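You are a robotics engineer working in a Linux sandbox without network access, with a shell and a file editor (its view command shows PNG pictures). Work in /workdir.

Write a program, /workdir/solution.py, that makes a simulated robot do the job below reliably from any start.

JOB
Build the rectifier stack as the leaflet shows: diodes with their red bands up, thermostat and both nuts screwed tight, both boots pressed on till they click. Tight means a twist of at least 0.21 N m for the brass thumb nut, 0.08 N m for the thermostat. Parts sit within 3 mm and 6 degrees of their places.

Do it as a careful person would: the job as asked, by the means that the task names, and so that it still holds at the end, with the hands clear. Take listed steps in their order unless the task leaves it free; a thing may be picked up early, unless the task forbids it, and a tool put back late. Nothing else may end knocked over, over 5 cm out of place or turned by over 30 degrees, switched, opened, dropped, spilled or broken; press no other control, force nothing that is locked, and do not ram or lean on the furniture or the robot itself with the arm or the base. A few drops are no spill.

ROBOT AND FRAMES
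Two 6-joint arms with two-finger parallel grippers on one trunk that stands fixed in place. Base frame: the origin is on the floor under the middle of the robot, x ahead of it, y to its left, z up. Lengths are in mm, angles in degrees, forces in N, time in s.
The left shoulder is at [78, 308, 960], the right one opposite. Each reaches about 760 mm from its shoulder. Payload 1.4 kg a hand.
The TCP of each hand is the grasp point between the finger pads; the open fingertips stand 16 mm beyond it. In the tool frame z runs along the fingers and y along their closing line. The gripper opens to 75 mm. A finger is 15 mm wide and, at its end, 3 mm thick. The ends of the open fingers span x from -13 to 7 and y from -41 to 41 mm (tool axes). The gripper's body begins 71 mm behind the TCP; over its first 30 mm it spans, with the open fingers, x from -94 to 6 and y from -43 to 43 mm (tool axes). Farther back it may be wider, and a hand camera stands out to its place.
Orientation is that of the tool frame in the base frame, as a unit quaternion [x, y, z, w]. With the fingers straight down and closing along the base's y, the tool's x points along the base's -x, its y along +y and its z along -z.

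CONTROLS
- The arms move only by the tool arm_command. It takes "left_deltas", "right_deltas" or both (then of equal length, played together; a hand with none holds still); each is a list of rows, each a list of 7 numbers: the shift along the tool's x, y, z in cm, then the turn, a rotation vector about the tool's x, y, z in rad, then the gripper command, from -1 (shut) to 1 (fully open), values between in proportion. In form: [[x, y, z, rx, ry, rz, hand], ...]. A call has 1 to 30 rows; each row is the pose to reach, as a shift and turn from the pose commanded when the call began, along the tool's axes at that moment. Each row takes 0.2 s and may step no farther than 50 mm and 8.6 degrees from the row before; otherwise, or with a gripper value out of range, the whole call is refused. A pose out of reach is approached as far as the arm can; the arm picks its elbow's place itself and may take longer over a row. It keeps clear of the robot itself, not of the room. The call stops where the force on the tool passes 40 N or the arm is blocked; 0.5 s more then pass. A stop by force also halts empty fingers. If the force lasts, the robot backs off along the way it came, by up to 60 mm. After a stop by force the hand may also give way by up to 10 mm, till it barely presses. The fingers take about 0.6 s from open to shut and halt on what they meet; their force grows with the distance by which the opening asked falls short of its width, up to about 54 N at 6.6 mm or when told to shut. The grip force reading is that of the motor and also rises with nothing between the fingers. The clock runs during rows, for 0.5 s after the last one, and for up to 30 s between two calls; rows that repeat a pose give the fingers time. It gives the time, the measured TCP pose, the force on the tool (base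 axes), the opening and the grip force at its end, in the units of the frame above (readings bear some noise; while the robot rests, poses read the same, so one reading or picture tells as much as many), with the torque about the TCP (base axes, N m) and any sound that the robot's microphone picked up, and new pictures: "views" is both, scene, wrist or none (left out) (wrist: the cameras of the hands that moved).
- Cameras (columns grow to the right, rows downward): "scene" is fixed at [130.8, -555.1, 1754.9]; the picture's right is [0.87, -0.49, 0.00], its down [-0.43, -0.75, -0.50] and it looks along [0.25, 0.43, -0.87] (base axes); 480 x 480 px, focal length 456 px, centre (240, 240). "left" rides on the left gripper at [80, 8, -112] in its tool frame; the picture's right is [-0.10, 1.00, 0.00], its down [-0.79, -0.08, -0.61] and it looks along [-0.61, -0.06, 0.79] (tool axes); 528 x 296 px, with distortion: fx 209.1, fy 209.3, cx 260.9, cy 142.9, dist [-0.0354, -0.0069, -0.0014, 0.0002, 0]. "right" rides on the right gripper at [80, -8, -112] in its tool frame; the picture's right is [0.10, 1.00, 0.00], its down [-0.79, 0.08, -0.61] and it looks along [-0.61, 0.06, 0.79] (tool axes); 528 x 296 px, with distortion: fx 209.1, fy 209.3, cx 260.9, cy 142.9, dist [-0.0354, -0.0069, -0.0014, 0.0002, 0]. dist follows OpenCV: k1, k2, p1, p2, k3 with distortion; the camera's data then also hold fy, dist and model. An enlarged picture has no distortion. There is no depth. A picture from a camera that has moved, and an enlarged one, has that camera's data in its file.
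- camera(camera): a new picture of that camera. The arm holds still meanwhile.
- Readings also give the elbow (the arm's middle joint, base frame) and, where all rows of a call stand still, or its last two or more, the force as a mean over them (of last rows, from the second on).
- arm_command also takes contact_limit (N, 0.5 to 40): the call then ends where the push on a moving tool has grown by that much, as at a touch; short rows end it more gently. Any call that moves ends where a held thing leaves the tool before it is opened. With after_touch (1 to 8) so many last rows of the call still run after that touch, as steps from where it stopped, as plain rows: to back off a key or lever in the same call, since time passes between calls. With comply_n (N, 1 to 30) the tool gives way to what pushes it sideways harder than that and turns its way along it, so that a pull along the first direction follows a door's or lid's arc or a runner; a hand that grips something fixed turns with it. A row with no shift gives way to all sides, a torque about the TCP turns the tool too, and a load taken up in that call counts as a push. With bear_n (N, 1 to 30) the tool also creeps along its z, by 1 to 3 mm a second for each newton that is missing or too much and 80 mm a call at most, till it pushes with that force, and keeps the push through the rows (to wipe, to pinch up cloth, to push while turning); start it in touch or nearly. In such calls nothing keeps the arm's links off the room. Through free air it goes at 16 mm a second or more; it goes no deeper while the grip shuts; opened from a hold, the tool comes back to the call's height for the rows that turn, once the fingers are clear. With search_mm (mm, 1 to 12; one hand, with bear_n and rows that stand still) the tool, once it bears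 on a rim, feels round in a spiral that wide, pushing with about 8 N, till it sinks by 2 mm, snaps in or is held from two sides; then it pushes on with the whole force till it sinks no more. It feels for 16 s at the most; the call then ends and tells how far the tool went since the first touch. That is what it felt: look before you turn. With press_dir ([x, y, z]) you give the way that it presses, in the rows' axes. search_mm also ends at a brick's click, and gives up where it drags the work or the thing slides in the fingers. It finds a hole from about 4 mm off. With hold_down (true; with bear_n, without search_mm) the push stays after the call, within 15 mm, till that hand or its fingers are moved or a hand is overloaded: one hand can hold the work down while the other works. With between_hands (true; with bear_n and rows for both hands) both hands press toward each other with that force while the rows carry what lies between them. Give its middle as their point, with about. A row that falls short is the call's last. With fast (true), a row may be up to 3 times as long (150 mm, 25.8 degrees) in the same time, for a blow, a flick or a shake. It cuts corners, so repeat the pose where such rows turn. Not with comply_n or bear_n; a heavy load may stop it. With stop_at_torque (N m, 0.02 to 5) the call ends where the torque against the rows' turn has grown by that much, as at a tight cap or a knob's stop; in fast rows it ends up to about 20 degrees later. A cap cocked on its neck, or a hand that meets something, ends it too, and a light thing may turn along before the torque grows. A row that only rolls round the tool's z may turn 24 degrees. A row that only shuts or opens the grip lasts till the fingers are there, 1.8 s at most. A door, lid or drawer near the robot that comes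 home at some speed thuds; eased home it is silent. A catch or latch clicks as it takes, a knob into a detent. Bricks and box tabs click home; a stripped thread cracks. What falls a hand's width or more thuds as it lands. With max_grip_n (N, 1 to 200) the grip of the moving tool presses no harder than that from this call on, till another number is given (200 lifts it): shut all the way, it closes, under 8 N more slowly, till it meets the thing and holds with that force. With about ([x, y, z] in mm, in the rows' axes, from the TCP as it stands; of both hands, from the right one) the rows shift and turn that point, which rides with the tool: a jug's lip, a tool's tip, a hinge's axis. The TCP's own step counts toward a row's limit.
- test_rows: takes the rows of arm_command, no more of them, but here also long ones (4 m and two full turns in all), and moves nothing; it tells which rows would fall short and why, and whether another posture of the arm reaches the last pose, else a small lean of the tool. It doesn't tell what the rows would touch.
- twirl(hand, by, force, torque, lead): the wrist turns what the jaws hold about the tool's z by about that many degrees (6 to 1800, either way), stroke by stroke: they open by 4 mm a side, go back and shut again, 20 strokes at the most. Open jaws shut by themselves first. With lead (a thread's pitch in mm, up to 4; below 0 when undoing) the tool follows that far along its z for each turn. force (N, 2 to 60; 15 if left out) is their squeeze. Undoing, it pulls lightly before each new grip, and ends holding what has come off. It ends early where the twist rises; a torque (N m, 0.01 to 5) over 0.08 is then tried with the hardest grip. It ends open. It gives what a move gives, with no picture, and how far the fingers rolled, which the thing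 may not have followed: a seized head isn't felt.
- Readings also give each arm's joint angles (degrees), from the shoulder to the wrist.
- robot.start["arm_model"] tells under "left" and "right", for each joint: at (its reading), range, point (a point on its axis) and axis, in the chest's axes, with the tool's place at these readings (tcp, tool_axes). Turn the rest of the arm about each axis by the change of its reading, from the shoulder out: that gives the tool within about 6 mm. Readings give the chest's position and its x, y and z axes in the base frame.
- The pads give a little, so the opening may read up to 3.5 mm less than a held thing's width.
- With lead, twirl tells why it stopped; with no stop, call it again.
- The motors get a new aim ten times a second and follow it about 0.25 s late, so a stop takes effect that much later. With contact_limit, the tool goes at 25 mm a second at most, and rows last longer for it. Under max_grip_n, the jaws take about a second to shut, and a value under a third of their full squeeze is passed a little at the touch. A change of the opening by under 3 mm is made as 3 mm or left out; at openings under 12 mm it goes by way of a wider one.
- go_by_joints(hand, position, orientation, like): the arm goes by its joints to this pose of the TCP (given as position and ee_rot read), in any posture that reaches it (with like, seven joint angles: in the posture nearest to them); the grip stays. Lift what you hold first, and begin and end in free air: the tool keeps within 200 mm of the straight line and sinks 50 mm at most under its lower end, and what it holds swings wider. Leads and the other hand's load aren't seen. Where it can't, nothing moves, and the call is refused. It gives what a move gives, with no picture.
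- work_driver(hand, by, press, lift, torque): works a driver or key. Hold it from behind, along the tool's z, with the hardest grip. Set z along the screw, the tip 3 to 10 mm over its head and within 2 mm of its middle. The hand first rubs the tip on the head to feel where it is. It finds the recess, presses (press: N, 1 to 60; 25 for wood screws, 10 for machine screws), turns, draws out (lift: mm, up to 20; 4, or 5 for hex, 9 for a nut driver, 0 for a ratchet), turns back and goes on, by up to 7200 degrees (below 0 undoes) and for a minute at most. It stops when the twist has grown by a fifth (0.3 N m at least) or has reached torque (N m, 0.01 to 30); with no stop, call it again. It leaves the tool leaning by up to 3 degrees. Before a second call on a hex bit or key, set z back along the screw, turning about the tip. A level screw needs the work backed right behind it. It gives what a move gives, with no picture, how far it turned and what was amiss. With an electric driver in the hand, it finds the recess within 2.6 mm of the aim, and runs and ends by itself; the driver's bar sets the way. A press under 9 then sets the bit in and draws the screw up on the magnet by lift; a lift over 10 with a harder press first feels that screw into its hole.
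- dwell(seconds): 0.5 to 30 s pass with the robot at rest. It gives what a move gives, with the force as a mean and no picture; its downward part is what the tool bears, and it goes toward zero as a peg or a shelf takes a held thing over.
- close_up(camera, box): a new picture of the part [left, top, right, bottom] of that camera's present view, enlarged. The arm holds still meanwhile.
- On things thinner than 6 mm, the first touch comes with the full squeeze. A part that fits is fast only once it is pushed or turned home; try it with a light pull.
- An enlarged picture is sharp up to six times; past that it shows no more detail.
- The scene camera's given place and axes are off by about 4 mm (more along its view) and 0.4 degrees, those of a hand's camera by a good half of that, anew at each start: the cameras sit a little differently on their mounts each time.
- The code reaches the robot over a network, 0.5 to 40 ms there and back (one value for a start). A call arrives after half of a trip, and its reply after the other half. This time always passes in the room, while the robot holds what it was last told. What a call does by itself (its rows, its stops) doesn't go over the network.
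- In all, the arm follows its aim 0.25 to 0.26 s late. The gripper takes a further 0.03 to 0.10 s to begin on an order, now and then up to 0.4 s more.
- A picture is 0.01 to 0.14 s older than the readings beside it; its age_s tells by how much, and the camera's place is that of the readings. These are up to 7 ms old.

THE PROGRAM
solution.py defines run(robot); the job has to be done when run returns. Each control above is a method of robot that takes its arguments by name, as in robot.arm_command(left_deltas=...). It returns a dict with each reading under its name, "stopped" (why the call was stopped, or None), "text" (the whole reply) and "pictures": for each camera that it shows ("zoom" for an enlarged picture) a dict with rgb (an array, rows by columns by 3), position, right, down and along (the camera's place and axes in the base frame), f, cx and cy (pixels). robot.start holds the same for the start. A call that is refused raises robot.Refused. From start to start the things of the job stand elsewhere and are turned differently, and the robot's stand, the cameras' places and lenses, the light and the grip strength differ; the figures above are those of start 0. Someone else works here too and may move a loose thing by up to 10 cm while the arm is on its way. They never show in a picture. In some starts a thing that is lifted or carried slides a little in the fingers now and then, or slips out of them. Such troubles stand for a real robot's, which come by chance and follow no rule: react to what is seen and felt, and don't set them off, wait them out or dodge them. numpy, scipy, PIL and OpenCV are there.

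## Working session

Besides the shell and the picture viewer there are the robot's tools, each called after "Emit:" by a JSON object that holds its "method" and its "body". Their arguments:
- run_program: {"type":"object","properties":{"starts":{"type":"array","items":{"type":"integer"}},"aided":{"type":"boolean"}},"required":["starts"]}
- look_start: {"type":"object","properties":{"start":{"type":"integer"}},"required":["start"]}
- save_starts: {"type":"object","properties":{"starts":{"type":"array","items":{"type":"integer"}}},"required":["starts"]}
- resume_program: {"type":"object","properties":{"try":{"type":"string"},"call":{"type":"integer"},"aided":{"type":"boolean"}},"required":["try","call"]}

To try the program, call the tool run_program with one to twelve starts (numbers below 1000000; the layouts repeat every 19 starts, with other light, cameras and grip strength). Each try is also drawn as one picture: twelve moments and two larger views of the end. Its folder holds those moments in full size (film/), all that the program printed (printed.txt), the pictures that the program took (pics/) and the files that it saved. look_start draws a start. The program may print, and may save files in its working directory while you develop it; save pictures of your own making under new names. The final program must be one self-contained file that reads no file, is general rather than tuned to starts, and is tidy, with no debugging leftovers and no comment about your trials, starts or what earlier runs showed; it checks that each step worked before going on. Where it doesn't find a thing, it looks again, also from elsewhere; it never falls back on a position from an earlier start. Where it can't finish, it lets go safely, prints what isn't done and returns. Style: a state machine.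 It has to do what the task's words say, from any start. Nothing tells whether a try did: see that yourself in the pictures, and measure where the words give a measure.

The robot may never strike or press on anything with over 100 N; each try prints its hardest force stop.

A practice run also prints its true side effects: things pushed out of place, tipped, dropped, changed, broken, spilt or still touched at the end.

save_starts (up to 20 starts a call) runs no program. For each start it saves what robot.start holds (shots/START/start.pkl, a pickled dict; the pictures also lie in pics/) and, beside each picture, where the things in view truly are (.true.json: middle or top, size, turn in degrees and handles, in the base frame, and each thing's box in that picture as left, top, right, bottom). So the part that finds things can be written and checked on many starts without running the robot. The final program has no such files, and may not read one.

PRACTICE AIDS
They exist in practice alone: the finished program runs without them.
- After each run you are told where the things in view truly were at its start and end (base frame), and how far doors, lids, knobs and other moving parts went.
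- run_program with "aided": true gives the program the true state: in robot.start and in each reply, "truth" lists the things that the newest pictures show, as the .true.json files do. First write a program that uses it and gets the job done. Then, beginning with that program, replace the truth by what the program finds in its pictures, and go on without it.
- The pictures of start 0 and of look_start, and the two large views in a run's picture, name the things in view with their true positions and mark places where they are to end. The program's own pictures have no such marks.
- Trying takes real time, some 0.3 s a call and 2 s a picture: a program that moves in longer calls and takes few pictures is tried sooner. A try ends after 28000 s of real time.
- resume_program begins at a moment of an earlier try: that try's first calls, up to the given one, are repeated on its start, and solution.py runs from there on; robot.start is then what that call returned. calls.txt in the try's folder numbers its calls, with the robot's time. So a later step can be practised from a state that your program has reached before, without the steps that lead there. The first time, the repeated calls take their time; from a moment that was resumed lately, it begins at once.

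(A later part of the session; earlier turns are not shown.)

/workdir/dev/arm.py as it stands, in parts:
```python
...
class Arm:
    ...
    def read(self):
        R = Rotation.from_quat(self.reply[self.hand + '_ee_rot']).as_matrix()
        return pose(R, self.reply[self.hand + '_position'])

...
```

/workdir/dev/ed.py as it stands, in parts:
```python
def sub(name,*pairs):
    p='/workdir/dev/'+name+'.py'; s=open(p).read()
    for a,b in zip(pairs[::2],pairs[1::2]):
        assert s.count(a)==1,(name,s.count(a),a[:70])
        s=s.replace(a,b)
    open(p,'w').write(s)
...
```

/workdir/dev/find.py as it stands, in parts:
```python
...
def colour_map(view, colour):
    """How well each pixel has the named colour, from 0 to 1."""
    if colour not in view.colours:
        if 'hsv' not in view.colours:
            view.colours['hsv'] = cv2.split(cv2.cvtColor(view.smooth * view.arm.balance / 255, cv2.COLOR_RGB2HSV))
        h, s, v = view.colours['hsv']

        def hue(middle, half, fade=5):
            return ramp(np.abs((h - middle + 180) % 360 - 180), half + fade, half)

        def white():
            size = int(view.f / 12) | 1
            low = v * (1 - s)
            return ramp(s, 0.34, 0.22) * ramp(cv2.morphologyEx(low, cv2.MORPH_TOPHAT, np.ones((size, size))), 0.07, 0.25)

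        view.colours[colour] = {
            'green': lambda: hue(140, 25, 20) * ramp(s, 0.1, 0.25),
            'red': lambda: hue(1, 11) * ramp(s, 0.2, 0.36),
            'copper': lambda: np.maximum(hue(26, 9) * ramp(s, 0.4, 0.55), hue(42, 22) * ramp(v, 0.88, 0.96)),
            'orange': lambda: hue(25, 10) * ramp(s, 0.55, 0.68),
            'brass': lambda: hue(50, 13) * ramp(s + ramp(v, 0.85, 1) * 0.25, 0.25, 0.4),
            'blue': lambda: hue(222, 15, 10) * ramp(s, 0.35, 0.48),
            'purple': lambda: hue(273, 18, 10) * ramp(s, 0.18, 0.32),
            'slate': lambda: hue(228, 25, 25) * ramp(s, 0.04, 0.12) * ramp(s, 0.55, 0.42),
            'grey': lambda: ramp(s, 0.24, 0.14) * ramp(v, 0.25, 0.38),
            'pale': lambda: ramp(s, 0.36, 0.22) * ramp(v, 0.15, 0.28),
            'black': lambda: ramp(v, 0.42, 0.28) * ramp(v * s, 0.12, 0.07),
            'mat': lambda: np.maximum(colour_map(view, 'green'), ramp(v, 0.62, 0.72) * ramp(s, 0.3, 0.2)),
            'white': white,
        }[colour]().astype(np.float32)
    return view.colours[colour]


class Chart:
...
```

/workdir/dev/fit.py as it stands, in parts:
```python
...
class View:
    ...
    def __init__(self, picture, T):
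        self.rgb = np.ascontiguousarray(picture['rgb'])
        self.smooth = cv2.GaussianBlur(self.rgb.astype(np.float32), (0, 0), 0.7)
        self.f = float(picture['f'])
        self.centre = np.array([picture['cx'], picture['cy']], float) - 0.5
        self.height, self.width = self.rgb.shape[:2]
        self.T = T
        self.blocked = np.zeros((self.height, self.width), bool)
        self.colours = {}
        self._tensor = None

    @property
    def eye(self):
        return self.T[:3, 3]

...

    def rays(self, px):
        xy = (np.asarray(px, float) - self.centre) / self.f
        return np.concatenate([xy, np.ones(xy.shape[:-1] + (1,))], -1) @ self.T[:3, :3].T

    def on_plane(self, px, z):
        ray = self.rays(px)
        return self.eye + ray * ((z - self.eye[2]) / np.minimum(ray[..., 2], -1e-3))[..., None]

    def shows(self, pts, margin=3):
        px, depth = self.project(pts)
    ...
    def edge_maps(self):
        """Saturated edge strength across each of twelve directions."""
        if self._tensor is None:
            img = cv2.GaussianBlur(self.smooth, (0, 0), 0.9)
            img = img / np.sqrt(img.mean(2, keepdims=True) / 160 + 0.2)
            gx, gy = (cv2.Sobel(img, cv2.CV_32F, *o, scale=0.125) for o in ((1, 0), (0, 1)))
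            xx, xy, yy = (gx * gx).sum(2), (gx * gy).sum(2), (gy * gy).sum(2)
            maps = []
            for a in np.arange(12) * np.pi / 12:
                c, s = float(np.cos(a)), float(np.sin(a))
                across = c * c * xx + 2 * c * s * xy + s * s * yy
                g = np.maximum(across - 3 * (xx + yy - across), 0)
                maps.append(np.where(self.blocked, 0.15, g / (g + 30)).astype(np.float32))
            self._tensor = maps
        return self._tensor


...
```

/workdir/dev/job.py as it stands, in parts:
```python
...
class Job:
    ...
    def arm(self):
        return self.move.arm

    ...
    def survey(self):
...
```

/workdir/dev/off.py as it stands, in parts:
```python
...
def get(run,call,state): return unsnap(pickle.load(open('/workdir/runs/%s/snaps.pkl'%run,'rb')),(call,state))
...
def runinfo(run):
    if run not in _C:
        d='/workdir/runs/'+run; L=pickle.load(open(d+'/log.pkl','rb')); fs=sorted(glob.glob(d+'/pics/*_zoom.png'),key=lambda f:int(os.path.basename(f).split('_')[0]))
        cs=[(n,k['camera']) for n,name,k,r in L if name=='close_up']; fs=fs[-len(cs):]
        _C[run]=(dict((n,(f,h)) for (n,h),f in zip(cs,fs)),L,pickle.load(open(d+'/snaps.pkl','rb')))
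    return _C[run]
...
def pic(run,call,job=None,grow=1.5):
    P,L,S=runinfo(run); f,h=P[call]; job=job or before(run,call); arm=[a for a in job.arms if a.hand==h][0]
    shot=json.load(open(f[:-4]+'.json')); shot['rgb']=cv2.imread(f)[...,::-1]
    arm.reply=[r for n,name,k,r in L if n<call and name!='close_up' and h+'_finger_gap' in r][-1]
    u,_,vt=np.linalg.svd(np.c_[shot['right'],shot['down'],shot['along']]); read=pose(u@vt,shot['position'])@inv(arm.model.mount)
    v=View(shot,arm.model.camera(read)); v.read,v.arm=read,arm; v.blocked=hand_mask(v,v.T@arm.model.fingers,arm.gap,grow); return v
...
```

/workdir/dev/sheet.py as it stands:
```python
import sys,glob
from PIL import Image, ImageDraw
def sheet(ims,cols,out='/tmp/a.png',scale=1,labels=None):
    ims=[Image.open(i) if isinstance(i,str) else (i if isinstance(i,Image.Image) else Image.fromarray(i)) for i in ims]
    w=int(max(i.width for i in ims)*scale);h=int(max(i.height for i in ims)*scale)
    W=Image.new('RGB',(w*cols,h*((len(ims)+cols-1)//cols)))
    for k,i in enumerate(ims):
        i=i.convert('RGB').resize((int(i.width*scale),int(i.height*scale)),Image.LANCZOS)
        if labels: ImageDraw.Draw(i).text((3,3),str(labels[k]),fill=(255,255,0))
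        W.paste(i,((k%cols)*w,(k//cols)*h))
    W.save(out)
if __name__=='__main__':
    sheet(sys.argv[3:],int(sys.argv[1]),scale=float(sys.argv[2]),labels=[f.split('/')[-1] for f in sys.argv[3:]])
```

```bash
cd /workdir/dev; cat arm.py; cat off.py; cat mk.sh; cat trace.py
```

```text
# ------------------------------------------------------------------ an arm

SWING_REACH = 470.0


class Trouble(Exception):
    """Something went other than planned, and the state at hand can't mend it."""


class Arm:
    """One arm. Its methods take true poses of the fingers."""

    def __init__(self, robot, hand):
        self.robot, self.hand, self.side = robot, hand, SIDE[hand]
        self.model = ArmModel(hand)
        self.reply = robot.start
        self.commanded = self.read()
        self.opening = self.gap
        self.adrift = False
        self.hold = None
        self.lags, self.shunned = [], []
        self.lens = robot.start['pictures'][hand]
        self.balance = np.ones(3, np.float32)

    def read(self):
        R = Rotation.from_quat(self.reply[self.hand + '_ee_rot']).as_matrix()
        return pose(R, self.reply[self.hand + '_position'])

    @property
    def gap(self):
        return float(self.reply[self.hand + '_finger_gap'])

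    @property
    def force(self):
        return np.array(self.reply[self.hand + '_force'], float)

    @property
    def torque(self):
        return np.array(self.reply[self.hand + '_wrist_torque'], float)

    @property
    def tool(self):
        return self.model.tool(self.read())

    @property
    def aim(self):
        return self.model.tool(self.commanded)

    def play(self, commands, openings=None, **options):
        """One call with these poses (as the motors read them); gives why it stopped, if it did."""
        openings = [self.opening] * len(commands) if openings is None else openings
        back = inv(self.commanded)
        rows = []
        for T, opening in zip(commands, openings):
            D = back @ T
            grip = np.clip(2 * opening / FULL_GAP - 1, -1, 1)
            rows.append([float(v) for v in (*D[:3, 3] / 10, *rotvec(D[:3, :3]), grip)])
        self.reply = self.robot.arm_command(**{self.hand + '_deltas': rows}, **options)
        self.opening = openings[-1]
        stopped, short = self.reply['stopped'], 'out of reach' in self.reply['text']
        if short and max(np.divide(apart(self.read(), commands[-1]), (9, 4))) > 1:
            stopped = stopped or 'the pose is out of reach'
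        self.commanded = self.read() if stopped else commands[-1]
        self.adrift |= bool(stopped or short)
        if stopped and 'left the tool' in stopped:
            raise Trouble('a part slipped out of the fingers')
        return stopped

    def anchor(self):
        """In free air, set the command anew where a call has shifted it by an unknown amount."""
        if self.adrift:
            T = self.read()
            try:
                self.reply = self.robot.go_by_joints(hand=self.hand, position=T[:3, 3].tolist(),
                                                     orientation=Rotation.from_matrix(T[:3, :3]).as_quat().tolist(),
                                                     like=list(self.reply[self.hand + '_joint angles']))
            except self.robot.Refused:
                return
            self.commanded, self.adrift = T, False

    def heard(self, sound):
        return any(line.startswith('heard') and sound in line for line in self.reply['text'].split('\n'))

    def run(self, commands, **options):
        """Play any number of rows, split where they step too far."""
        rows, last = [], self.commanded
        for T in commands:
            d, a = apart(last, T)
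            pieces = int(max(np.ceil(d / 48), np.ceil(a / 8.3), 1))
            rows += [blend(last, T, (k + 1) / pieces) for k in range(pieces)]
            last = T
        while rows:
            count = next((k for k, T in enumerate(rows[:30]) if apart(self.commanded, T)[1] > 160), 30)
            stopped = self.play(rows[:count], **options)
            if stopped:
                return stopped
            rows = rows[count:]
        return None

    def rows(self, tools, step):
        """Commands that pass through the tool poses at an even pace, easing in and out, and slowly with a stretched arm."""
        stretch = ramp(solve_arm(self.hand, self.model.flange(np.array(tools)))[1:, 2], EASY_ELBOW, STRETCHED_ELBOW)
        steps = step + stretch * min(10 - step, 0)
        cost = np.cumsum([0] + [max(d / s, a / min(7.0, s / 2), 1e-6) for s, (d, a) in zip(steps, map(apart, tools, tools[1:]))])
        n = int(np.ceil(cost[-1]))
        marks = np.linspace(0, 1, n + 1)[1:] if n < 3 else np.r_[0.4, np.linspace(1.2, n - 0.2, n), n + 0.6, n + 1] / (n + 1)
        places = np.minimum(np.interp(marks * cost[-1], cost, np.arange(len(tools))), len(tools) - 1 - 1e-9)
        return [self.model.command(blend(tools[int(k)], tools[int(k) + 1], k % 1)) for k in places]

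    def arc(self, tool, count=16):
        """The tool poses on the way to a pose when each joint turns evenly; but the arm swings round only while it is drawn in."""
        q0, q1 = solve_arm(self.hand, self.commanded), solve_arm(self.hand, self.model.command(tool))
        r0, r1 = (reach(self.hand, T[:3, 3]) for T in (self.aim, tool))
        share = np.clip((SWING_REACH - min(r0, r1)) / (abs(r1 - r0) + 1), 0.3, 1) if abs(q1[0] - q0[0]) > 0.15 else 1
        shares = np.linspace(np.zeros(6), np.ones(6), count)
        shares[:, 0] = ramp(shares[:, 0], 0, share) if r1 > r0 else ramp(shares[:, 0], 1 - share, 1)
        return np.array([self.model.tool(arm_chain(self.hand, q)[2]) for q in (q0 + shares * (q1 - q0))[:-1]] + [tool])

    def over(self, tool, height):
        """The pose above another, and as little ahead of it as the robot's platform asks for."""
        options = shifted(tool, height * UP + np.outer(np.arange(0, 13, 2), AHEAD))
        return options[np.argmax(self.model.slack(options, self.opening) > 1)]

    def swing(self, tool, step=40.0):
        self.anchor()
        return self.run(self.rows(self.arc(tool), step))

    def line(self, tool, step=20.0, **options):
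        """Go straight to a pose."""
        return self.run(self.rows([self.aim, tool], step), **options)

    def rise(self, height, step=12.0):
        return self.line(self.over(self.aim, height), step)

    def note_lag(self):
        """In free air, note how far the fingers have come to rest from their aim."""
        tool, aim = self.tool, self.aim
        self.lags = self.lags[-3:] + [np.r_[tool[:3, 3] - aim[:3, 3], rotvec(tool[:3, :3] @ aim[:3, :3].T)]]

    def toward(self, tool):
        """The aim that puts the fingers at a pose if they trail it as they have lately."""
        return twist(tool, -np.mean(self.lags, 0), tool[:3, 3])

    def grip(self, opening, **options):
        """Move the fingers and wait for them."""
        self.play([self.commanded] * 3, [opening] * 3, **options)
        return self.gap

    def picture(self, points=None, margin=12.0, grow=1.5):
        """A view enlarged to the given points and a margin (mm) round them; else of all above the gripper."""
        height, width = self.lens['rgb'].shape[:2]
        centre, f = np.array([self.lens['cx'], self.lens['cy']]), self.lens['f']
        low, high = centre + f * np.array([-0.93, -0.68]), centre + f * np.array([0.93, 0.36])
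        if points is not None:
            c = apply(inv(self.model.camera(self.read())), points)
            depth = np.maximum(c[:, 2:], 30)
            xy = np.clip(c[:, :2] / depth, -1.3, 1.3)
            px = centre + f * xy * (1 + self.lens['dist'][0] * (xy ** 2).sum(1, keepdims=True))
            low, high = (np.clip(v, 0, (width, centre[1] + 0.4 * f)) for v in
                         ((px - f * margin / depth).min(0), (px + f * margin / depth).max(0)))
        size = np.array([width, height], float)
        half = size * np.clip(((high - low) / size).max(), 1 / 5.5, 1) / 2
        middle = np.clip((low + high) / 2, half, size - half)
        box = [float(v) for v in (*(middle - half), *(middle + half))]
        shot = self.robot.close_up(camera=self.hand, box=box)['pictures']['zoom']
        u, _, vt = np.linalg.svd(np.c_[shot['right'], shot['down'], shot['along']])
        read = pose(u @ vt, shot['position']) @ inv(self.model.mount)
        view = View(shot, self.model.camera(read))
        view.read, view.arm = read, self
        view.blocked = hand_mask(view, view.T @ self.model.fingers, self.gap, grow)
        return view


def polar_pose(hand, azimuth, radius, z, lean=0.0, turn=0.0):
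    """A tool pose by its bearing (degrees, outward positive) and distance from the arm's axis."""
    a = np.radians(azimuth) * SIDE[hand]
    p = arm_base(hand) + radius * np.array([np.cos(a), np.sin(a), 0])
    return pose(tool_rot(a + np.radians(turn), np.radians(lean)), (p[0], p[1], z))
# offline helpers: job=get('026_start5',335,'INSPECT')
import sys; sys.path.insert(0,"/workdir/dev"); from dv import *
os.chdir('/tmp'); sys.path.insert(0,'/workdir/dev')
exec(compile(''.join(open('/workdir/dev/%s.py'%n).read() for n in 'kin fit parts hand arm calviews find plan job trace'.split()),'sol','exec'),globals())
ROBOT=None
def get(run,call,state): return unsnap(pickle.load(open('/workdir/runs/%s/snaps.pkl'%run,'rb')),(call,state))
_C={}
def runinfo(run):
    if run not in _C:
        d='/workdir/runs/'+run; L=pickle.load(open(d+'/log.pkl','rb')); fs=sorted(glob.glob(d+'/pics/*_zoom.png'),key=lambda f:int(os.path.basename(f).split('_')[0]))
        cs=[(n,k['camera']) for n,name,k,r in L if name=='close_up']; fs=fs[-len(cs):]
        _C[run]=(dict((n,(f,h)) for (n,h),f in zip(cs,fs)),L,pickle.load(open(d+'/snaps.pkl','rb')))
    return _C[run]
def before(run,call):
    S=runinfo(run)[2]; ks=[k for k in S if k[0]!='mat' and k[0]<call]; return unsnap(S,ks[-1])
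def pic(run,call,job=None,grow=1.5):
    P,L,S=runinfo(run); f,h=P[call]; job=job or before(run,call); arm=[a for a in job.arms if a.hand==h][0]
    shot=json.load(open(f[:-4]+'.json')); shot['rgb']=cv2.imread(f)[...,::-1]
    arm.reply=[r for n,name,k,r in L if n<call and name!='close_up' and h+'_finger_gap' in r][-1]
    u,_,vt=np.linalg.svd(np.c_[shot['right'],shot['down'],shot['along']]); read=pose(u@vt,shot['position'])@inv(arm.model.mount)
    v=View(shot,arm.model.camera(read)); v.read,v.arm=read,arm; v.blocked=hand_mask(v,v.T@arm.model.fingers,arm.gap,grow); return v
def show(items,cols=2,scale=.62):
    fs=[]
    for i,(v,shape,T,*o) in enumerate(items): overlay([v],shape,T,o[0] if o else (),'/tmp/s%d.jpg'%i); fs.append('/tmp/s%d.jpg'%i)
    os.system('python3 /workdir/dev/sheet.py %d %f %s'%(cols,scale,' '.join(fs)))
#!/bin/bash
# mk.sh            -> traced solution;  mk.sh RUN CALL STATE -> traced, resuming;  mk.sh final -> plain
cd /workdir/dev; F="kin.py fit.py parts.py hand.py arm.py calviews.py find.py plan.py job.py"
if [ "$1" = final ]; then cat $F > ../solution.py; exit; fi
cat $F trace.py > ../solution.py
if [ -n "$1" ]; then echo "RESUME=('$(basename /workdir/runs/$1*)',$2,'$3')" >> ../solution.py; else echo "RESUME=None" >> ../solution.py; fi

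import pickle, time, io, os, sys, traceback
G=globals(); OUT=open('trace.txt','w'); SNAPS={}; CALLS=[0]
def fmt(v):
    if isinstance(v,(np.ndarray,list,tuple)): return '['+' '.join(fmt(x) for x in v)+']'
    if isinstance(v,(float,np.floating)): return ('%.2f' if abs(v)<1 else '%.1f')%v
    return str(v)
def TR(*x): OUT.write(' '.join(map(fmt,x))+'\n'); OUT.flush()
def extra(r):
    t=r['text']
    if 'chest axes' not in t: return ''
    m=' SHORT'+t[t.index('out of reach')+44:].split('\n')[0][:110] if 'out of reach' in t else ''
    t=t[t.index('chest axes'):]; return m+'|'.join(l for l in t[t.index(']]')+2:].split('\n') if l and not l.startswith('stops so far'))[:200]
class Logged:
    def __init__(s,r): s._r=r; s.start=r.start; s.Refused=r.Refused; s.log=[]
    def __getattr__(s,n):
        f=getattr(s._r,n)
        def g(**k):
            try: r=f(**k)
            except s.Refused as e: TR('   REFUSED',n,str(e)[:200]); raise
            CALLS[0]+=1; s.log.append((CALLS[0],n,k,{a:b for a,b in r.items() if a!='pictures'})); return r
        return g
NAMED={id(v):k for k,v in list(G.items()) if isinstance(v,(Kind,Grip)) or isinstance(v,type) and v.__module__==Kind.__module__}
for _k,_gs in GRIPS.items():
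    for _i,_g in enumerate(_gs): NAMED[id(_g)]='GRIPS[%s][%d]'%(NAMED[id(_k)],_i)
class PK(pickle.Pickler):
    def persistent_id(s,o): return 'ROBOT' if isinstance(o,Logged) else NAMED.get(id(o))
class UPK(pickle.Unpickler):
    def persistent_load(s,n): return eval(n,G)
def snap(job):
    b=io.BytesIO(); v,job.views=job.views,[]; m=job.scene.open_mat
    if m is not None: job.scene.open_mat=SNAPS.setdefault(('mat',id(m)),m) is m and id(m)
    keep=[(a,a.reply,a.lens) for a in job.arms]
    for a in job.arms: a.reply={k:x for k,x in a.reply.items() if k!='pictures'}; a.lens=dict(a.lens,rgb=None)
    PK(b).dump(job); job.views=v; job.scene.open_mat=m
    for a,r,l in keep: a.reply,a.lens=r,l
    return b.getvalue()
def unsnap(S,key):
    job=UPK(io.BytesIO(S[key])).load()
    if job.scene.open_mat is not None: job.scene.open_mat=S[('mat',job.scene.open_mat)]
    for a in job.arms: a.lens['rgb']=np.zeros((296,528,3),'u1'); a.shunned=getattr(a,'shunned',[])
    return job
def short(T): return T[:3,3].round().astype(int).tolist()
def lean_of(T): return int(np.degrees(np.arccos(-np.clip(T[2,2],-1,1)))*np.sign(-T[2,0]))
_step=Job.step
def step(job,state):
    SNAPS[(CALLS[0],state.name)]=snap(job); t=time.process_time()
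    TR(CALLS[0],state.name,job.part.kind.name if job.part and state.name not in('SURVEY','CHOOSE_PART','TOW','SITE_BASE') else '')
    nxt=_step(job,state); m=job.move
    if state is State.PLAN and nxt is State.INSPECT: TR('   move',m.purpose,m.arm.hand,'lean',lean_of(m.tool),'w',m.grip.width,'cost',m.cost,'from',short(job.part.T),'r',int(reaches(job.part.middle)[m.arm.hand=='right']),'lying'*bool(job.part.lying),'to',short(m.target))
    if state is State.SURVEY: TR('   found',' '.join('%s%s%.2f'%(t.kind.name.replace(' ','')[:6],short(t.T)[:2],t.quality) for t in job.scene.things).replace(', ',','),'MISSING',[k.name for k in LOOSE_KINDS if len(job.scene.of(k))<k.count])
    if state is State.SITE_BASE: TR('   base',short(job.scene.base.T),np.degrees(np.arctan2(*job.scene.base.T[1::-1,0])),job.pull)
    if state is State.SEARCH and job.part: TR('   at',short(job.part.T),'lying'*bool(job.part.lying),job.part.quality)
    if nxt in(State.RECOVER,State.FINISH): TR('   TROUBLE',job.trouble)
    if time.process_time()-t>8: TR('   cpu',time.process_time()-t)
    return nxt
Job.step=step
_seat=Job.look_at_seat
def look_at_seat(job,arm):
    r=_seat(job,arm); f=r[0]; goal=job.goal
    TR('   CHECK',f.merit,f.count,(inv(goal)@f.T)[:3,3],r[1]-job.rise,np.degrees(np.arccos(min(f.T[2,2],1))),'' if r[1]<job.rise+3 and r[2]<3.5 else 'NOT'); return r
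Job.look_at_seat=look_at_seat
_play=Arm.play
def play(a,commands,openings=None,**o):
    st=_play(a,commands,openings,**o); fr=sys._getframe(1); chain=[]
    while fr and fr.f_code.co_name!='step': chain.append(fr.f_code.co_name); fr=fr.f_back
    e=extra(a.reply)
    if e or not {'swing','follow_route'}&set(chain):
        TR('   .',CALLS[0],a.hand[0],[c for c in chain if c not in('run','line','play','sink')][0],'z',a.tool[2,3],'lag',a.read()[:3,3]-commands[-1][:3,3],np.degrees(rotvec(a.read()[:3,:3]@commands[-1][:3,:3].T)).round(1).tolist(),'F',a.force.round().astype(int),'tq',a.torque[2],'gap',a.gap,e)
    return st
Arm.play=play
_anchor=Arm.anchor
def anchor(a):
    d=a.adrift; c=a.commanded; _anchor(a)
    if d: TR('   . anchor',CALLS[0],'was',a.commanded[:3,3]-c[:3,3],'now',a.read()[:3,3]-a.commanded[:3,3],extra(a.reply))
Arm.anchor=anchor
_locate=locate
def overlay(views,shape,T,others,name):
    ims=[]
    for v in views[:2]:
        k=2; im=cv2.resize(v.rgb,None,fx=k,fy=k,interpolation=cv2.INTER_CUBIC)
        for u,w in (visible_edges(v,shape,T,others)[1]+.5)*k-.5: cv2.circle(im,(int(u*16),int(w*16)),20,(255,255,0),-1,cv2.LINE_AA,4)
        ims.append(im)
    cv2.imwrite(name,np.hstack(ims)[...,::-1],[cv2.IMWRITE_JPEG_QUALITY,80])
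def locate(views,shape,guess,sigma,pivot=None,others=(),*a,**k):
    f=_locate(views,shape,guess,sigma,pivot,others,*a,**k); fr=sys._getframe(1); who=fr.f_code.co_name
    while who in('<genexpr>','locate_part'): fr=fr.f_back; who=fr.f_code.co_name
    if who not in('<listcomp>','fit_thing','find_base'):
        p=guess[:3,3] if pivot is None else pivot
        key=(CALLS[0],who); best=BEST.get(key,-9); BEST[key]=max(best,f.merit)
        if f.merit>best:
            TR('   ~',CALLS[0],who,'%.2f/%.2f n%d'%(f.merit,f.share,f.count),'d',apply(f.T@inv(guess),p)-p,'r',np.degrees(rotvec(f.T[:3,:3]@guess[:3,:3].T)))
            if who!='calibrate': overlay(views,shape,f.T,others,'o%04d_%s.jpg'%key)
    return f
BEST={}
def run(robot):
    global ROBOT
    ROBOT=robot=Logged(robot); t0=time.process_time()
    try:
        if RESUME:
            S=pickle.load(open('/workdir/runs/%s/snaps.pkl'%RESUME[0],'rb')); job=unsnap(S,RESUME[1:]); CALLS[0]=RESUME[1]
            for a in job.arms:
                old=a.read(); a.reply=robot.start if a.hand+'_position' in robot.start else a.reply
                TR('resume',a.hand,*apart(old,a.read()))
            if 'experiment' in G: experiment(job)
            else: job.run(State[RESUME[2]])
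        else: Job(robot).run()
    except Exception: TR(traceback.format_exc()); print(traceback.format_exc()[-600:])
    finally:
        pickle.dump(SNAPS,open('snaps.pkl','wb')); pickle.dump(robot.log,open('log.pkl','wb')); TR('END',CALLS[0],'cpu',time.process_time()-t0)
```

```bash
cd /workdir/dev; cat > /tmp/a7.py <<'E'
exec(open('/workdir/dev/off.py').read())
import resource,time
def rss(): return resource.getrusage(0).ru_maxrss/1e3
run='044_start134'; P,L,S=runinfo(run); job=get(run,98,'SURVEY'); print(rss())
V=[pic(run,n,job,4) for n in sorted(P) if n<98 and n not in (68,70,95,97)]
print([(v.width,v.height) for v in V])
print(len(V),rss()); t=time.time()
job.views=V; job.sweeps=1; job.survey(); print(rss(),time.time()-t)
print('tensor',sum(sum(m.nbytes for m in v._tensor) for v in V if v._tensor)/1e6, 'colours', sum(sum((x.nbytes if k!='hsv' else 3*x[0].nbytes) for k,x in v.colours.items()) for v in V)/1e6,'smooth',sum(v.smooth.nbytes for v in V)/1e6)
E
python3 /tmp/a7.py
```

```text
99.936
[(528, 296), (528, 296), (528, 296), (528, 296), (528, 296), (528, 296), (528, 296), (528, 296), (528, 296), (528, 296), (528, 296), (528, 296), (528, 296), (528, 296), (528, 296), (528, 296), (528, 296), (528, 296), (528, 296), (528, 296), (528, 296), (528, 296), (528, 296), (528, 296), (528, 296), (528, 296), (528, 296), (528, 296), (528, 296), (528, 296), (528, 296), (528, 296), (528, 296), (528, 296), (528, 296), (528, 296), (528, 296)]
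37 195.868
719.808 13.413302183151245
tensor 120.029184 colours 355.086336 smooth 69.391872
```

```bash
cd /workdir/dev; cat ed.py; python3 /tmp/a6.py | tail -2; python3 - <<'E'
exec(open('/workdir/dev/ed.py').read())
sub('fit',"""        self.colours = {}
        self._tensor = None
""","""        self.colours, self.edges = {}, None
""","""        if self._tensor is None:
""","""        if self.edges is None:
""","""                maps.append(np.where(self.blocked, 0.15, g / (g + 30)).astype(np.float32))
            self._tensor = maps
        return self._tensor
""","""                maps.append(np.uint8(255 * np.where(self.blocked, 0.15, g / (g + 30)) + 0.5))
            self.edges = np.array(maps)
        return self.edges * np.float32(1 / 255)
""","""    def rays(self, px):
        xy = (np.asarray(px, float) - self.centre) / self.f
        return np.concatenate([xy, np.ones(xy.shape[:-1] + (1,))], -1) @ self.T[:3, :3].T

    def on_plane(self, px, z):
        ray = self.rays(px)
        return self.eye + ray * ((z - self.eye[2]) / np.minimum(ray[..., 2], -1e-3))[..., None]

""","")
sub('find',"""        if 'hsv' not in view.colours:
            view.colours['hsv'] = cv2.split(cv2.cvtColor(view.smooth * view.arm.balance / 255, cv2.COLOR_RGB2HSV))
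        h, s, v = view.colours['hsv']
""","""        h, s, v = cv2.split(cv2.cvtColor(view.smooth * view.arm.balance / 255, cv2.COLOR_RGB2HSV))
""","""        view.colours[colour] = {
""","""        match = {
""","""        }[colour]().astype(np.float32)
    return view.colours[colour]
""","""        }[colour]()
        view.colours[colour] = np.uint8(255 * match + 0.5)
    return view.colours[colour] * np.float32(1 / 255)
""")
E
grep -n "on_plane\|\.rays\|\.force" *.py | grep -v "^[a-z_]*[0-9]" | grep "^\(kin\|fit\|parts\|hand\|arm\|calviews\|find\|plan\|job\|trace\)\.py"; python3 /tmp/a6.py
```

```text
def sub(name,*pairs):
    p='/workdir/dev/'+name+'.py'; s=open(p).read()
    for a,b in zip(pairs[::2],pairs[1::2]):
        assert s.count(a)==1,(name,s.count(a),a[:70])
        s=s.replace(a,b)
    open(p,'w').write(s)
def between(name,a,b,new):
    p='/workdir/dev/'+name+'.py'; s=open(p).read(); assert s.count(a)==1,(name,s.count(a),a); i=s.index(a); j=s.index(b,i+1) if b else len(s)
    open(p,'w').write(s[:i]+new+s[j:])
719.676 12.916587352752686
lowerh[336.8, 195.9]0.000 locato[616.8, 188.1]0.810 upperb[342.5, -109.9]0.776 upperh[629.3, 446.6]0.676 lowerb[544.2, 506.4]0.617 nut[582.4, -348.4]0.878 collar[525.0, 150.1]0.858 nut[315.6, -288.8]0.853 sleeve[506.1, 195.7]0.835 diode[261.6, 368.1]0.796 bluebo[314.7, 482.6]0.773 diode[398.3, 325.3]0.772 collar[574.0, -13.7]0.764 thermo[528.6, 72.0]0.764 diode[354.6, 413.1]0.763 washer[524.8, -318.0]0.704 redboo[319.4, 561.7]0.682 sleeve[723.5, -76.6]0.667 washer[473.6, -328.3]0.666 washer[499.2, -323.1]0.000
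trace.py:69:        TR('   .',CALLS[0],a.hand[0],[c for c in chain if c not in('run','line','play','sink')][0],'z',a.tool[2,3],'lag',a.read()[:3,3]-commands[-1][:3,3],np.degrees(rotvec(a.read()[:3,:3]@commands[-1][:3,:3].T)).round(1).tolist(),'F',a.force.round().astype(int),'tq',a.torque[2],'gap',a.gap,e)
99.904
37 195.744
374.516 13.907957315444946
lowerh[336.8, 195.9]0.000 locato[616.8, 188.1]0.810 upperb[342.5, -109.9]0.776 upperh[629.3, 446.6]0.676 lowerb[544.2, 506.4]0.617 nut[582.4, -348.4]0.878 collar[525.0, 150.1]0.858 nut[315.6, -288.8]0.854 sleeve[506.1, 195.7]0.835 diode[261.6, 368.1]0.796 bluebo[314.7, 482.6]0.773 diode[398.3, 325.3]0.772 collar[574.0, -13.7]0.764 thermo[528.6, 72.0]0.764 diode[354.6, 413.1]0.763 washer[524.8, -318.0]0.704 redboo[319.4, 561.7]0.682 sleeve[723.5, -76.6]0.667 washer[473.6, -328.3]0.666 washer[499.2, -323.1]0.000
```

```bash
cd /workdir/dev; python3 - <<'E'
exec(open('/workdir/dev/ed.py').read())
sub('arm',"""    @property
    def force(self):
        return np.array(self.reply[self.hand + '_force'], float)

""","")
sub('trace',"a.force.round().astype(int)","np.round(a.reply[a.hand+'_force']).astype(int)")
E
./mk.sh; python3 -c "import ast;ast.parse(open('/workdir/solution.py').read())"; for s in 136 142 143 147 148 149 159 170; do echo -n "$s:$((s%19)) "; done
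free -m
```

```text
136:3 142:9 143:10 147:14 148:15 149:16 159:7 170:18                total        used        free      shared  buff/cache   available
Mem:            3984         401        3390          13         433        3582
Swap:              0           0           0
```

Emit:
{"method": "run_program", "body": {"starts": [136,142,143,147,148,149,159,170]}}

```text
start 136: the program ran to its end; ended at 1844 s after 922 calls; force stops 0; side effects: none; picture: runs/045_start136/film.png
truly, at the start (base frame, mm): lower heat sink middle [545.0, 85.0, 785.0], turned -90.0 degrees; lower bus bar middle [591.0, 360.0, 752.0], turned 105.0 degrees; upper bus bar middle [644.0, -225.0, 749.0], turned 158.0 degrees; diode locator middle [724.0, 35.0, 745.0], turned -103.0 degrees; disc diode middle [398.0, 589.0, 740.0], turned 27.0 degrees; disc diode middle [357.0, 173.0, 740.0], turned 116.0 degrees; disc diode middle [386.0, 414.0, 740.0], turned -65.0 degrees; upper heat sink middle [731.0, 381.0, 748.0], turned -88.0 degrees; stud sleeve middle [340.0, -360.0, 748.0], turned 102.0 degrees; insulating collar middle [442.0, -186.0, 734.0], turned 3.0 degrees; thrust washer middle [565.0, -411.0, 743.0], turned -82.0 degrees; stud sleeve middle [646.0, 105.0, 748.0], turned 56.0 degrees; insulating collar middle [490.0, -71.0, 734.0], turned 131.0 degrees; thrust washer middle [616.0, -404.0, 743.0], turned -82.0 degrees; blue terminal boot middle [449.0, 501.0, 739.0], turned -75.0 degrees; red terminal boot middle [397.0, 237.0, 739.0], turned 96.0 degrees
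truly, at the end (base frame, mm): lower heat sink middle [410.0, -25.0, 785.0], turned -125.0 degrees; lower bus bar middle [382.0, -6.0, 785.0], turned -125.0 degrees; upper bus bar middle [382.0, -6.0, 809.0], turned -125.0 degrees; diode locator middle [409.0, -24.0, 782.0], turned -125.0 degrees; disc diode middle [379.0, -68.0, 789.0], turned -130.0 degrees; disc diode middle [409.0, -23.0, 789.0], turned 21.0 degrees; disc diode middle [440.0, 20.0, 789.0], turned -145.0 degrees; upper heat sink middle [409.0, -25.0, 821.0], turned 55.0 degrees; stud sleeve middle [353.0, -104.0, 793.0], turned 111.0 degrees; insulating collar middle [466.0, 55.0, 817.0], turned 24.0 degrees; thrust washer middle [466.0, 54.0, 822.0], turned -27.0 degrees; insulating collar middle [354.0, -104.0, 816.0], turned 125.0 degrees; blue terminal boot middle [378.0, 66.0, 791.0], turned 124.0 degrees; red terminal boot middle [314.0, -26.0, 814.0], turned 83.0 degrees; brass thumb nut middle [466.0, 55.0, 831.0], turned 104.0 degrees; brass thumb nut middle [354.0, -104.0, 830.0], turned -87.0 degrees
The rectifier stack is built.

start 142: the program ran to its end; ended at 1762 s after 927 calls; force stops 0; side effects: none; picture: runs/045_start142/film.png
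truly, at the start (base frame, mm): lower heat sink middle [524.0, 95.0, 785.0], turned -89.0 degrees; lower bus bar middle [486.0, 396.0, 752.0], turned -89.0 degrees; upper bus bar middle [574.0, -376.0, 749.0], turned -57.0 degrees; diode locator middle [648.0, 24.0, 745.0], turned -94.0 degrees; disc diode middle [660.0, 189.0, 740.0], turned -73.0 degrees; disc diode middle [344.0, 460.0, 740.0], turned -164.0 degrees; disc diode middle [377.0, 38.0, 740.0], turned -130.0 degrees; upper heat sink middle [786.0, 362.0, 748.0], turned -180.0 degrees; stud sleeve middle [452.0, -129.0, 748.0], turned -59.0 degrees; insulating collar middle [709.0, -296.0, 734.0], turned 13.0 degrees; thrust washer middle [475.0, -431.0, 743.0], turned -95.0 degrees; stud sleeve middle [269.0, -241.0, 748.0], turned 114.0 degrees; insulating collar middle [534.0, -174.0, 734.0], turned -102.0 degrees; thrust washer middle [527.0, -436.0, 743.0], turned -95.0 degrees; blue terminal boot middle [612.0, 503.0, 739.0], turned 178.0 degrees; red terminal boot middle [723.0, 424.0, 739.0], turned 10.0 degrees
truly, at the end (base frame, mm): lower heat sink middle [404.0, 30.0, 785.0], turned -72.0 degrees; lower bus bar middle [371.0, 20.0, 785.0], turned -72.0 degrees; upper bus bar middle [372.0, 20.0, 809.0], turned -72.0 degrees; diode locator middle [404.0, 30.0, 782.0], turned -72.0 degrees; disc diode middle [387.0, 81.0, 789.0], turned -176.0 degrees; disc diode middle [421.0, -21.0, 789.0], turned 171.0 degrees; upper heat sink middle [403.0, 31.0, 821.0], turned 108.0 degrees; stud sleeve middle [374.0, 123.0, 793.0], turned 5.0 degrees; insulating collar middle [434.0, -62.0, 816.0], turned -108.0 degrees; thrust washer middle [374.0, 123.0, 822.0], turned -4.0 degrees; stud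 sleeve middle [433.0, -62.0, 793.0], turned -128.0 degrees; insulating collar middle [375.0, 123.0, 817.0], turned -12.0 degrees; thrust washer middle [434.0, -62.0, 822.0], turned 15.0 degrees; blue terminal boot middle [311.0, 60.0, 791.0], turned 163.0 degrees; red terminal boot middle [346.0, -47.0, 814.0], turned -165.0 degrees; brass thumb nut middle [374.0, 123.0, 831.0], turned -175.0 degrees
The rectifier stack is built.

start 143: the program ran to its end; ended at 1532 s after 779 calls; force stops 0; side effects: none; picture: runs/045_start143/film.png
truly, at the start (base frame, mm): lower heat sink middle [465.0, 217.0, 785.0], turned -90.0 degrees; lower bus bar middle [483.0, 541.0, 752.0], turned -89.0 degrees; upper bus bar middle [424.0, -172.0, 750.0], turned -167.0 degrees; diode locator middle [596.0, 225.0, 745.0], turned -85.0 degrees; disc diode middle [268.0, 361.0, 740.0], turned -32.0 degrees; disc diode middle [231.0, 281.0, 740.0], turned 48.0 degrees; disc diode middle [346.0, 275.0, 740.0], turned -155.0 degrees; upper heat sink middle [610.0, 632.0, 748.0], turned 97.0 degrees; stud sleeve middle [498.0, 12.0, 748.0], turned -40.0 degrees; insulating collar middle [453.0, 7.0, 734.0], turned 175.0 degrees; thrust washer middle [365.0, -287.0, 743.0], turned -96.0 degrees; stud sleeve middle [563.0, 75.0, 748.0], turned 82.0 degrees; insulating collar middle [480.0, -357.0, 734.0], turned 22.0 degrees; thrust washer middle [417.0, -293.0, 743.0], turned -96.0 degrees; blue terminal boot middle [365.0, 704.0, 739.0], turned 146.0 degrees; red terminal boot middle [416.0, 366.0, 739.0], turned -25.0 degrees
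truly, at the end (base frame, mm): lower heat sink middle [346.0, 144.0, 785.0], turned -39.0 degrees; lower bus bar middle [323.0, 118.0, 785.0], turned -39.0 degrees; upper bus bar middle [324.0, 119.0, 809.0], turned -39.0 degrees; diode locator middle [345.0, 145.0, 782.0], turned 141.0 degrees; disc diode middle [304.0, 178.0, 789.0], turned 168.0 degrees; disc diode middle [345.0, 144.0, 789.0], turned 67.0 degrees; disc diode middle [386.0, 112.0, 789.0], turned 136.0 degrees; upper heat sink middle [346.0, 145.0, 821.0], turned -39.0 degrees; stud sleeve middle [270.0, 205.0, 793.0], turned -95.0 degrees; insulating collar middle [271.0, 206.0, 817.0], turned 131.0 degrees; thrust washer middle [271.0, 205.0, 822.0], turned -80.0 degrees; insulating collar middle [421.0, 84.0, 816.0], turned -38.0 degrees; thrust washer middle [421.0, 83.0, 822.0], turned -95.0 degrees; blue terminal boot middle [252.0, 119.0, 791.0], turned -42.0 degrees; red terminal boot middle [340.0, 49.0, 814.0], turned -147.0 degrees; brass thumb nut middle [271.0, 205.0, 831.0], turned 108.0 degrees
The rectifier stack is built.

start 147: the program ran to its end; ended at 576 s after 336 calls; force stops 0; side effects: stack thermostat on the floor; picture: runs/045_start147/film.png
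truly, at the start (base frame, mm): lower heat sink middle [498.0, 107.0, 785.0], turned -86.0 degrees; lower bus bar middle [542.0, 371.0, 752.0], turned -85.0 degrees; upper bus bar middle [551.0, -225.0, 752.0], turned -90.0 degrees; diode locator middle [665.0, 149.0, 745.0], turned -86.0 degrees; disc diode middle [406.0, 576.0, 740.0], turned -110.0 degrees; disc diode middle [386.0, 334.0, 740.0], turned 79.0 degrees; disc diode middle [274.0, 169.0, 740.0], turned -32.0 degrees; upper heat sink middle [753.0, 413.0, 748.0], turned 172.0 degrees; stud sleeve middle [445.0, -143.0, 748.0], turned 36.0 degrees; insulating collar middle [394.0, -418.0, 734.0], turned 16.0 degrees; thrust washer middle [623.0, -376.0, 743.0], turned -120.0 degrees; stud sleeve middle [405.0, -198.0, 748.0], turned -155.0 degrees; insulating collar middle [602.0, -66.0, 734.0], turned -145.0 degrees; thrust washer middle [668.0, -402.0, 743.0], turned -120.0 degrees; blue terminal boot middle [612.0, 546.0, 739.0], turned 79.0 degrees; red terminal boot middle [298.0, 442.0, 739.0], turned -116.0 degrees
truly, at the end (base frame, mm): lower heat sink middle [367.0, -1.0, 785.0], turned -124.0 degrees; lower bus bar middle [542.0, 371.0, 752.0], turned -85.0 degrees; upper bus bar middle [551.0, -225.0, 752.0], turned -90.0 degrees; diode locator middle [665.0, 149.0, 745.0], turned -86.0 degrees; disc diode middle [406.0, 576.0, 740.0], turned -110.0 degrees; disc diode middle [386.0, 334.0, 740.0], turned 79.0 degrees; disc diode middle [274.0, 169.0, 740.0], turned -32.0 degrees; upper heat sink middle [753.0, 413.0, 748.0], turned 172.0 degrees; stud sleeve middle [445.0, -143.0, 748.0], turned 36.0 degrees; insulating collar middle [394.0, -418.0, 734.0], turned 16.0 degrees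; thrust washer middle [623.0, -376.0, 743.0], turned -120.0 degrees; stud sleeve middle [405.0, -198.0, 748.0], turned -155.0 degrees; insulating collar middle [602.0, -66.0, 734.0], turned -145.0 degrees; thrust washer middle [668.0, -402.0, 743.0], turned -120.0 degrees; blue terminal boot middle [612.0, 546.0, 739.0], turned 79.0 degrees; red terminal boot middle [298.0, 442.0, 739.0], turned -116.0 degrees
Stopped: no thermostat was found.
Not done: thermostat, sleeve, lower bar, locator, diode, upper bar, upper heat sink, collar, washer, nut, blue boot, red boot

start 148: the program ran to its end; ended at 1653 s after 915 calls; force stops 0; side effects: none; picture: runs/045_start148/film.png
truly, at the start (base frame, mm): lower heat sink middle [361.0, -146.0, 785.0], turned -20.0 degrees; lower bus bar middle [543.0, 129.0, 752.0], turned -97.0 degrees; upper bus bar middle [520.0, -421.0, 759.0], turned 2.0 degrees; diode locator middle [635.0, -181.0, 745.0], turned -80.0 degrees; disc diode middle [404.0, 350.0, 740.0], turned -76.0 degrees; disc diode middle [322.0, 5.0, 740.0], turned -70.0 degrees; disc diode middle [292.0, 208.0, 740.0], turned -178.0 degrees; upper heat sink middle [789.0, 199.0, 748.0], turned 124.0 degrees; stud sleeve middle [288.0, -563.0, 748.0], turned -50.0 degrees; insulating collar middle [494.0, -661.0, 734.0], turned -79.0 degrees; thrust washer middle [554.0, -645.0, 743.0], turned -82.0 degrees; stud sleeve middle [382.0, -605.0, 748.0], turned 59.0 degrees; insulating collar middle [697.0, -333.0, 734.0], turned 48.0 degrees; thrust washer middle [605.0, -638.0, 743.0], turned -82.0 degrees; blue terminal boot middle [482.0, 302.0, 739.0], turned 49.0 degrees; red terminal boot middle [666.0, 194.0, 739.0],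 turned 150.0 degrees
truly, at the end (base frame, mm): lower heat sink middle [355.0, -71.0, 785.0], turned 8.0 degrees; lower bus bar middle [360.0, -103.0, 785.0], turned 8.0 degrees; upper bus bar middle [360.0, -105.0, 809.0], turned 8.0 degrees; diode locator middle [355.0, -70.0, 782.0], turned -172.0 degrees; disc diode middle [407.0, -63.0, 789.0], turned -56.0 degrees; disc diode middle [302.0, -76.0, 789.0], turned 176.0 degrees; disc diode middle [355.0, -71.0, 789.0], turned 70.0 degrees; upper heat sink middle [356.0, -70.0, 821.0], turned -172.0 degrees; stud sleeve middle [259.0, -84.0, 793.0], turned -4.0 degrees; insulating collar middle [452.0, -59.0, 817.0], turned -9.0 degrees; thrust washer middle [259.0, -83.0, 822.0], turned 168.0 degrees; stud sleeve middle [452.0, -58.0, 793.0], turned 131.0 degrees; insulating collar middle [259.0, -85.0, 817.0], turned 74.0 degrees; thrust washer middle [613.0, -628.0, 734.0], turned -62.0 degrees; blue terminal boot middle [482.0, 302.0, 739.0], turned 49.0 degrees; red terminal boot middle [666.0, 194.0, 739.0], turned 150.0 degrees
Stopped: no washer was found.
Not done: washer, nut, blue boot, red boot

start 149: the program ran to its end; ended at 1676 s after 817 calls; force stops 0; side effects: none; picture: runs/045_start149/film.png
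truly, at the start (base frame, mm): lower heat sink middle [404.0, -81.0, 785.0], turned 18.0 degrees; lower bus bar middle [524.0, 357.0, 751.0], turned -89.0 degrees; upper bus bar middle [580.0, -293.0, 752.0], turned -161.0 degrees; diode locator middle [644.0, -59.0, 745.0], turned -92.0 degrees; disc diode middle [565.0, 103.0, 740.0], turned -64.0 degrees; disc diode middle [406.0, 168.0, 740.0], turned 46.0 degrees; disc diode middle [401.0, 396.0, 740.0], turned 68.0 degrees; upper heat sink middle [752.0, 356.0, 748.0], turned -69.0 degrees; stud sleeve middle [366.0, -222.0, 748.0], turned 171.0 degrees; insulating collar middle [477.0, -275.0, 734.0], turned -85.0 degrees; thrust washer middle [629.0, -528.0, 743.0], turned -95.0 degrees; stud sleeve middle [284.0, -270.0, 748.0], turned -23.0 degrees; insulating collar middle [586.0, -209.0, 734.0], turned -14.0 degrees; thrust washer middle [681.0, -533.0, 743.0], turned -95.0 degrees; blue terminal boot middle [423.0, 101.0, 739.0], turned 178.0 degrees; red terminal boot middle [279.0, 292.0, 739.0], turned -98.0 degrees
truly, at the end (base frame, mm): lower heat sink middle [341.0, -38.0, 785.0], turned 45.0 degrees; lower bus bar middle [366.0, -62.0, 785.0], turned 45.0 degrees; upper bus bar middle [365.0, -62.0, 809.0], turned 45.0 degrees; diode locator middle [342.0, -37.0, 782.0], turned 45.0 degrees; disc diode middle [305.0, -75.0, 789.0], turned -169.0 degrees; disc diode middle [342.0, -36.0, 789.0], turned 31.0 degrees; disc diode middle [380.0, 0.0, 789.0], turned 114.0 degrees; upper heat sink middle [342.0, -38.0, 821.0], turned -135.0 degrees; stud sleeve middle [273.0, -106.0, 793.0], turned -124.0 degrees; insulating collar middle [272.0, -105.0, 817.0], turned -29.0 degrees; thrust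 washer middle [273.0, -105.0, 822.0], turned -22.0 degrees; stud sleeve middle [411.0, 30.0, 793.0], turned 100.0 degrees; thrust washer middle [410.0, 30.0, 822.0], turned -19.0 degrees; blue terminal boot middle [357.0, -133.0, 791.0], turned -64.0 degrees; red terminal boot middle [436.0, -54.0, 814.0], turned 80.0 degrees; brass thumb nut middle [272.0, -106.0, 831.0], turned -91.0 degrees
The rectifier stack is built.

start 159: the program ran to its end; ended at 1877 s after 895 calls; force stops 0; side effects: none; picture: runs/045_start159/film.png
truly, at the start (base frame, mm): lower heat sink middle [495.0, 85.0, 785.0], turned -90.0 degrees; lower bus bar middle [563.0, 405.0, 752.0], turned -104.0 degrees; upper bus bar middle [555.0, -346.0, 747.0], turned -12.0 degrees; diode locator middle [675.0, 63.0, 745.0], turned -89.0 degrees; disc diode middle [293.0, 161.0, 740.0], turned -124.0 degrees; disc diode middle [603.0, 234.0, 740.0], turned -83.0 degrees; disc diode middle [376.0, 65.0, 740.0], turned -68.0 degrees; upper heat sink middle [736.0, 453.0, 748.0], turned 83.0 degrees; stud sleeve middle [585.0, -70.0, 748.0], turned 2.0 degrees; insulating collar middle [302.0, -52.0, 734.0], turned -158.0 degrees; thrust washer middle [438.0, -435.0, 743.0], turned -55.0 degrees; stud sleeve middle [252.0, -240.0, 748.0], turned -81.0 degrees; insulating collar middle [248.0, -19.0, 734.0], turned 77.0 degrees; thrust washer middle [481.0, -406.0, 743.0], turned -55.0 degrees; blue terminal boot middle [577.0, 575.0, 739.0], turned -145.0 degrees; red terminal boot middle [268.0, 411.0, 739.0], turned -177.0 degrees
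truly, at the end (base frame, mm): lower heat sink middle [405.0, 24.0, 785.0], turned -52.0 degrees; lower bus bar middle [378.0, 4.0, 785.0], turned -52.0 degrees; upper bus bar middle [379.0, 4.0, 809.0], turned -52.0 degrees; diode locator middle [404.0, 24.0, 782.0], turned 128.0 degrees; disc diode middle [405.0, 24.0, 789.0], turned -73.0 degrees; disc diode middle [371.0, 66.0, 789.0], turned -136.0 degrees; disc diode middle [437.0, -17.0, 789.0], turned -108.0 degrees; upper heat sink middle [404.0, 23.0, 821.0], turned -52.0 degrees; stud sleeve middle [345.0, 101.0, 793.0], turned 49.0 degrees; insulating collar middle [464.0, -53.0, 816.0], turned 86.0 degrees; thrust washer middle [465.0, -52.0, 822.0], turned 73.0 degrees; stud sleeve middle [464.0, -53.0, 793.0], turned -131.0 degrees; insulating collar middle [346.0, 101.0, 817.0], turned 112.0 degrees; thrust washer middle [346.0, 101.0, 822.0], turned 88.0 degrees; blue terminal boot middle [309.0, 21.0, 791.0], turned -132.0 degrees; red terminal boot middle [377.0, -68.0, 814.0], turned 157.0 degrees
The rectifier stack is built.

start 170: the program ran to its end; ended at 1628 s after 806 calls; force stops 0; side effects: none; picture: runs/045_start170/film.png
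truly, at the start (base frame, mm): lower heat sink middle [511.0, 97.0, 785.0], turned -85.0 degrees; lower bus bar middle [370.0, 486.0, 740.0], turned -19.0 degrees; upper bus bar middle [658.0, -244.0, 751.0], turned -134.0 degrees; diode locator middle [655.0, 100.0, 745.0], turned -96.0 degrees; disc diode middle [564.0, 546.0, 740.0], turned -28.0 degrees; disc diode middle [377.0, 171.0, 740.0], turned 83.0 degrees; disc diode middle [354.0, 267.0, 740.0], turned -109.0 degrees; upper heat sink middle [722.0, 470.0, 748.0], turned 74.0 degrees; stud sleeve middle [371.0, -11.0, 748.0], turned -170.0 degrees; insulating collar middle [320.0, 46.0, 734.0], turned 121.0 degrees; thrust washer middle [418.0, -298.0, 743.0], turned -126.0 degrees; stud sleeve middle [298.0, -368.0, 748.0], turned -85.0 degrees; insulating collar middle [474.0, -93.0, 734.0], turned -10.0 degrees; thrust washer middle [460.0, -329.0, 743.0], turned -126.0 degrees; blue terminal boot middle [267.0, 616.0, 739.0], turned -72.0 degrees; red terminal boot middle [281.0, 310.0, 739.0], turned 64.0 degrees
truly, at the end (base frame, mm): lower heat sink middle [440.0, -1.0, 785.0], turned -100.0 degrees; lower bus bar middle [406.0, 5.0, 785.0], turned -100.0 degrees; upper bus bar middle [408.0, 5.0, 809.0], turned -100.0 degrees; diode locator middle [439.0, 0.0, 782.0], turned -100.0 degrees; disc diode middle [429.0, -52.0, 789.0], turned -157.0 degrees; disc diode middle [439.0, 0.0, 789.0], turned 105.0 degrees; disc diode middle [448.0, 53.0, 789.0], turned -178.0 degrees; upper heat sink middle [440.0, 0.0, 821.0], turned 80.0 degrees; stud sleeve middle [423.0, -96.0, 793.0], turned 159.0 degrees; insulating collar middle [457.0, 95.0, 817.0], turned -73.0 degrees; thrust washer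 middle [456.0, 95.0, 822.0], turned -123.0 degrees; insulating collar middle [424.0, -96.0, 816.0], turned 51.0 degrees; thrust washer middle [424.0, -96.0, 822.0], turned -93.0 degrees; blue terminal boot middle [372.0, 68.0, 791.0], turned 97.0 degrees; red terminal boot middle [354.0, -42.0, 814.0], turned -180.0 degrees; brass thumb nut middle [457.0, 95.0, 831.0], turned 77.0 degrees
The rectifier stack is built.
```

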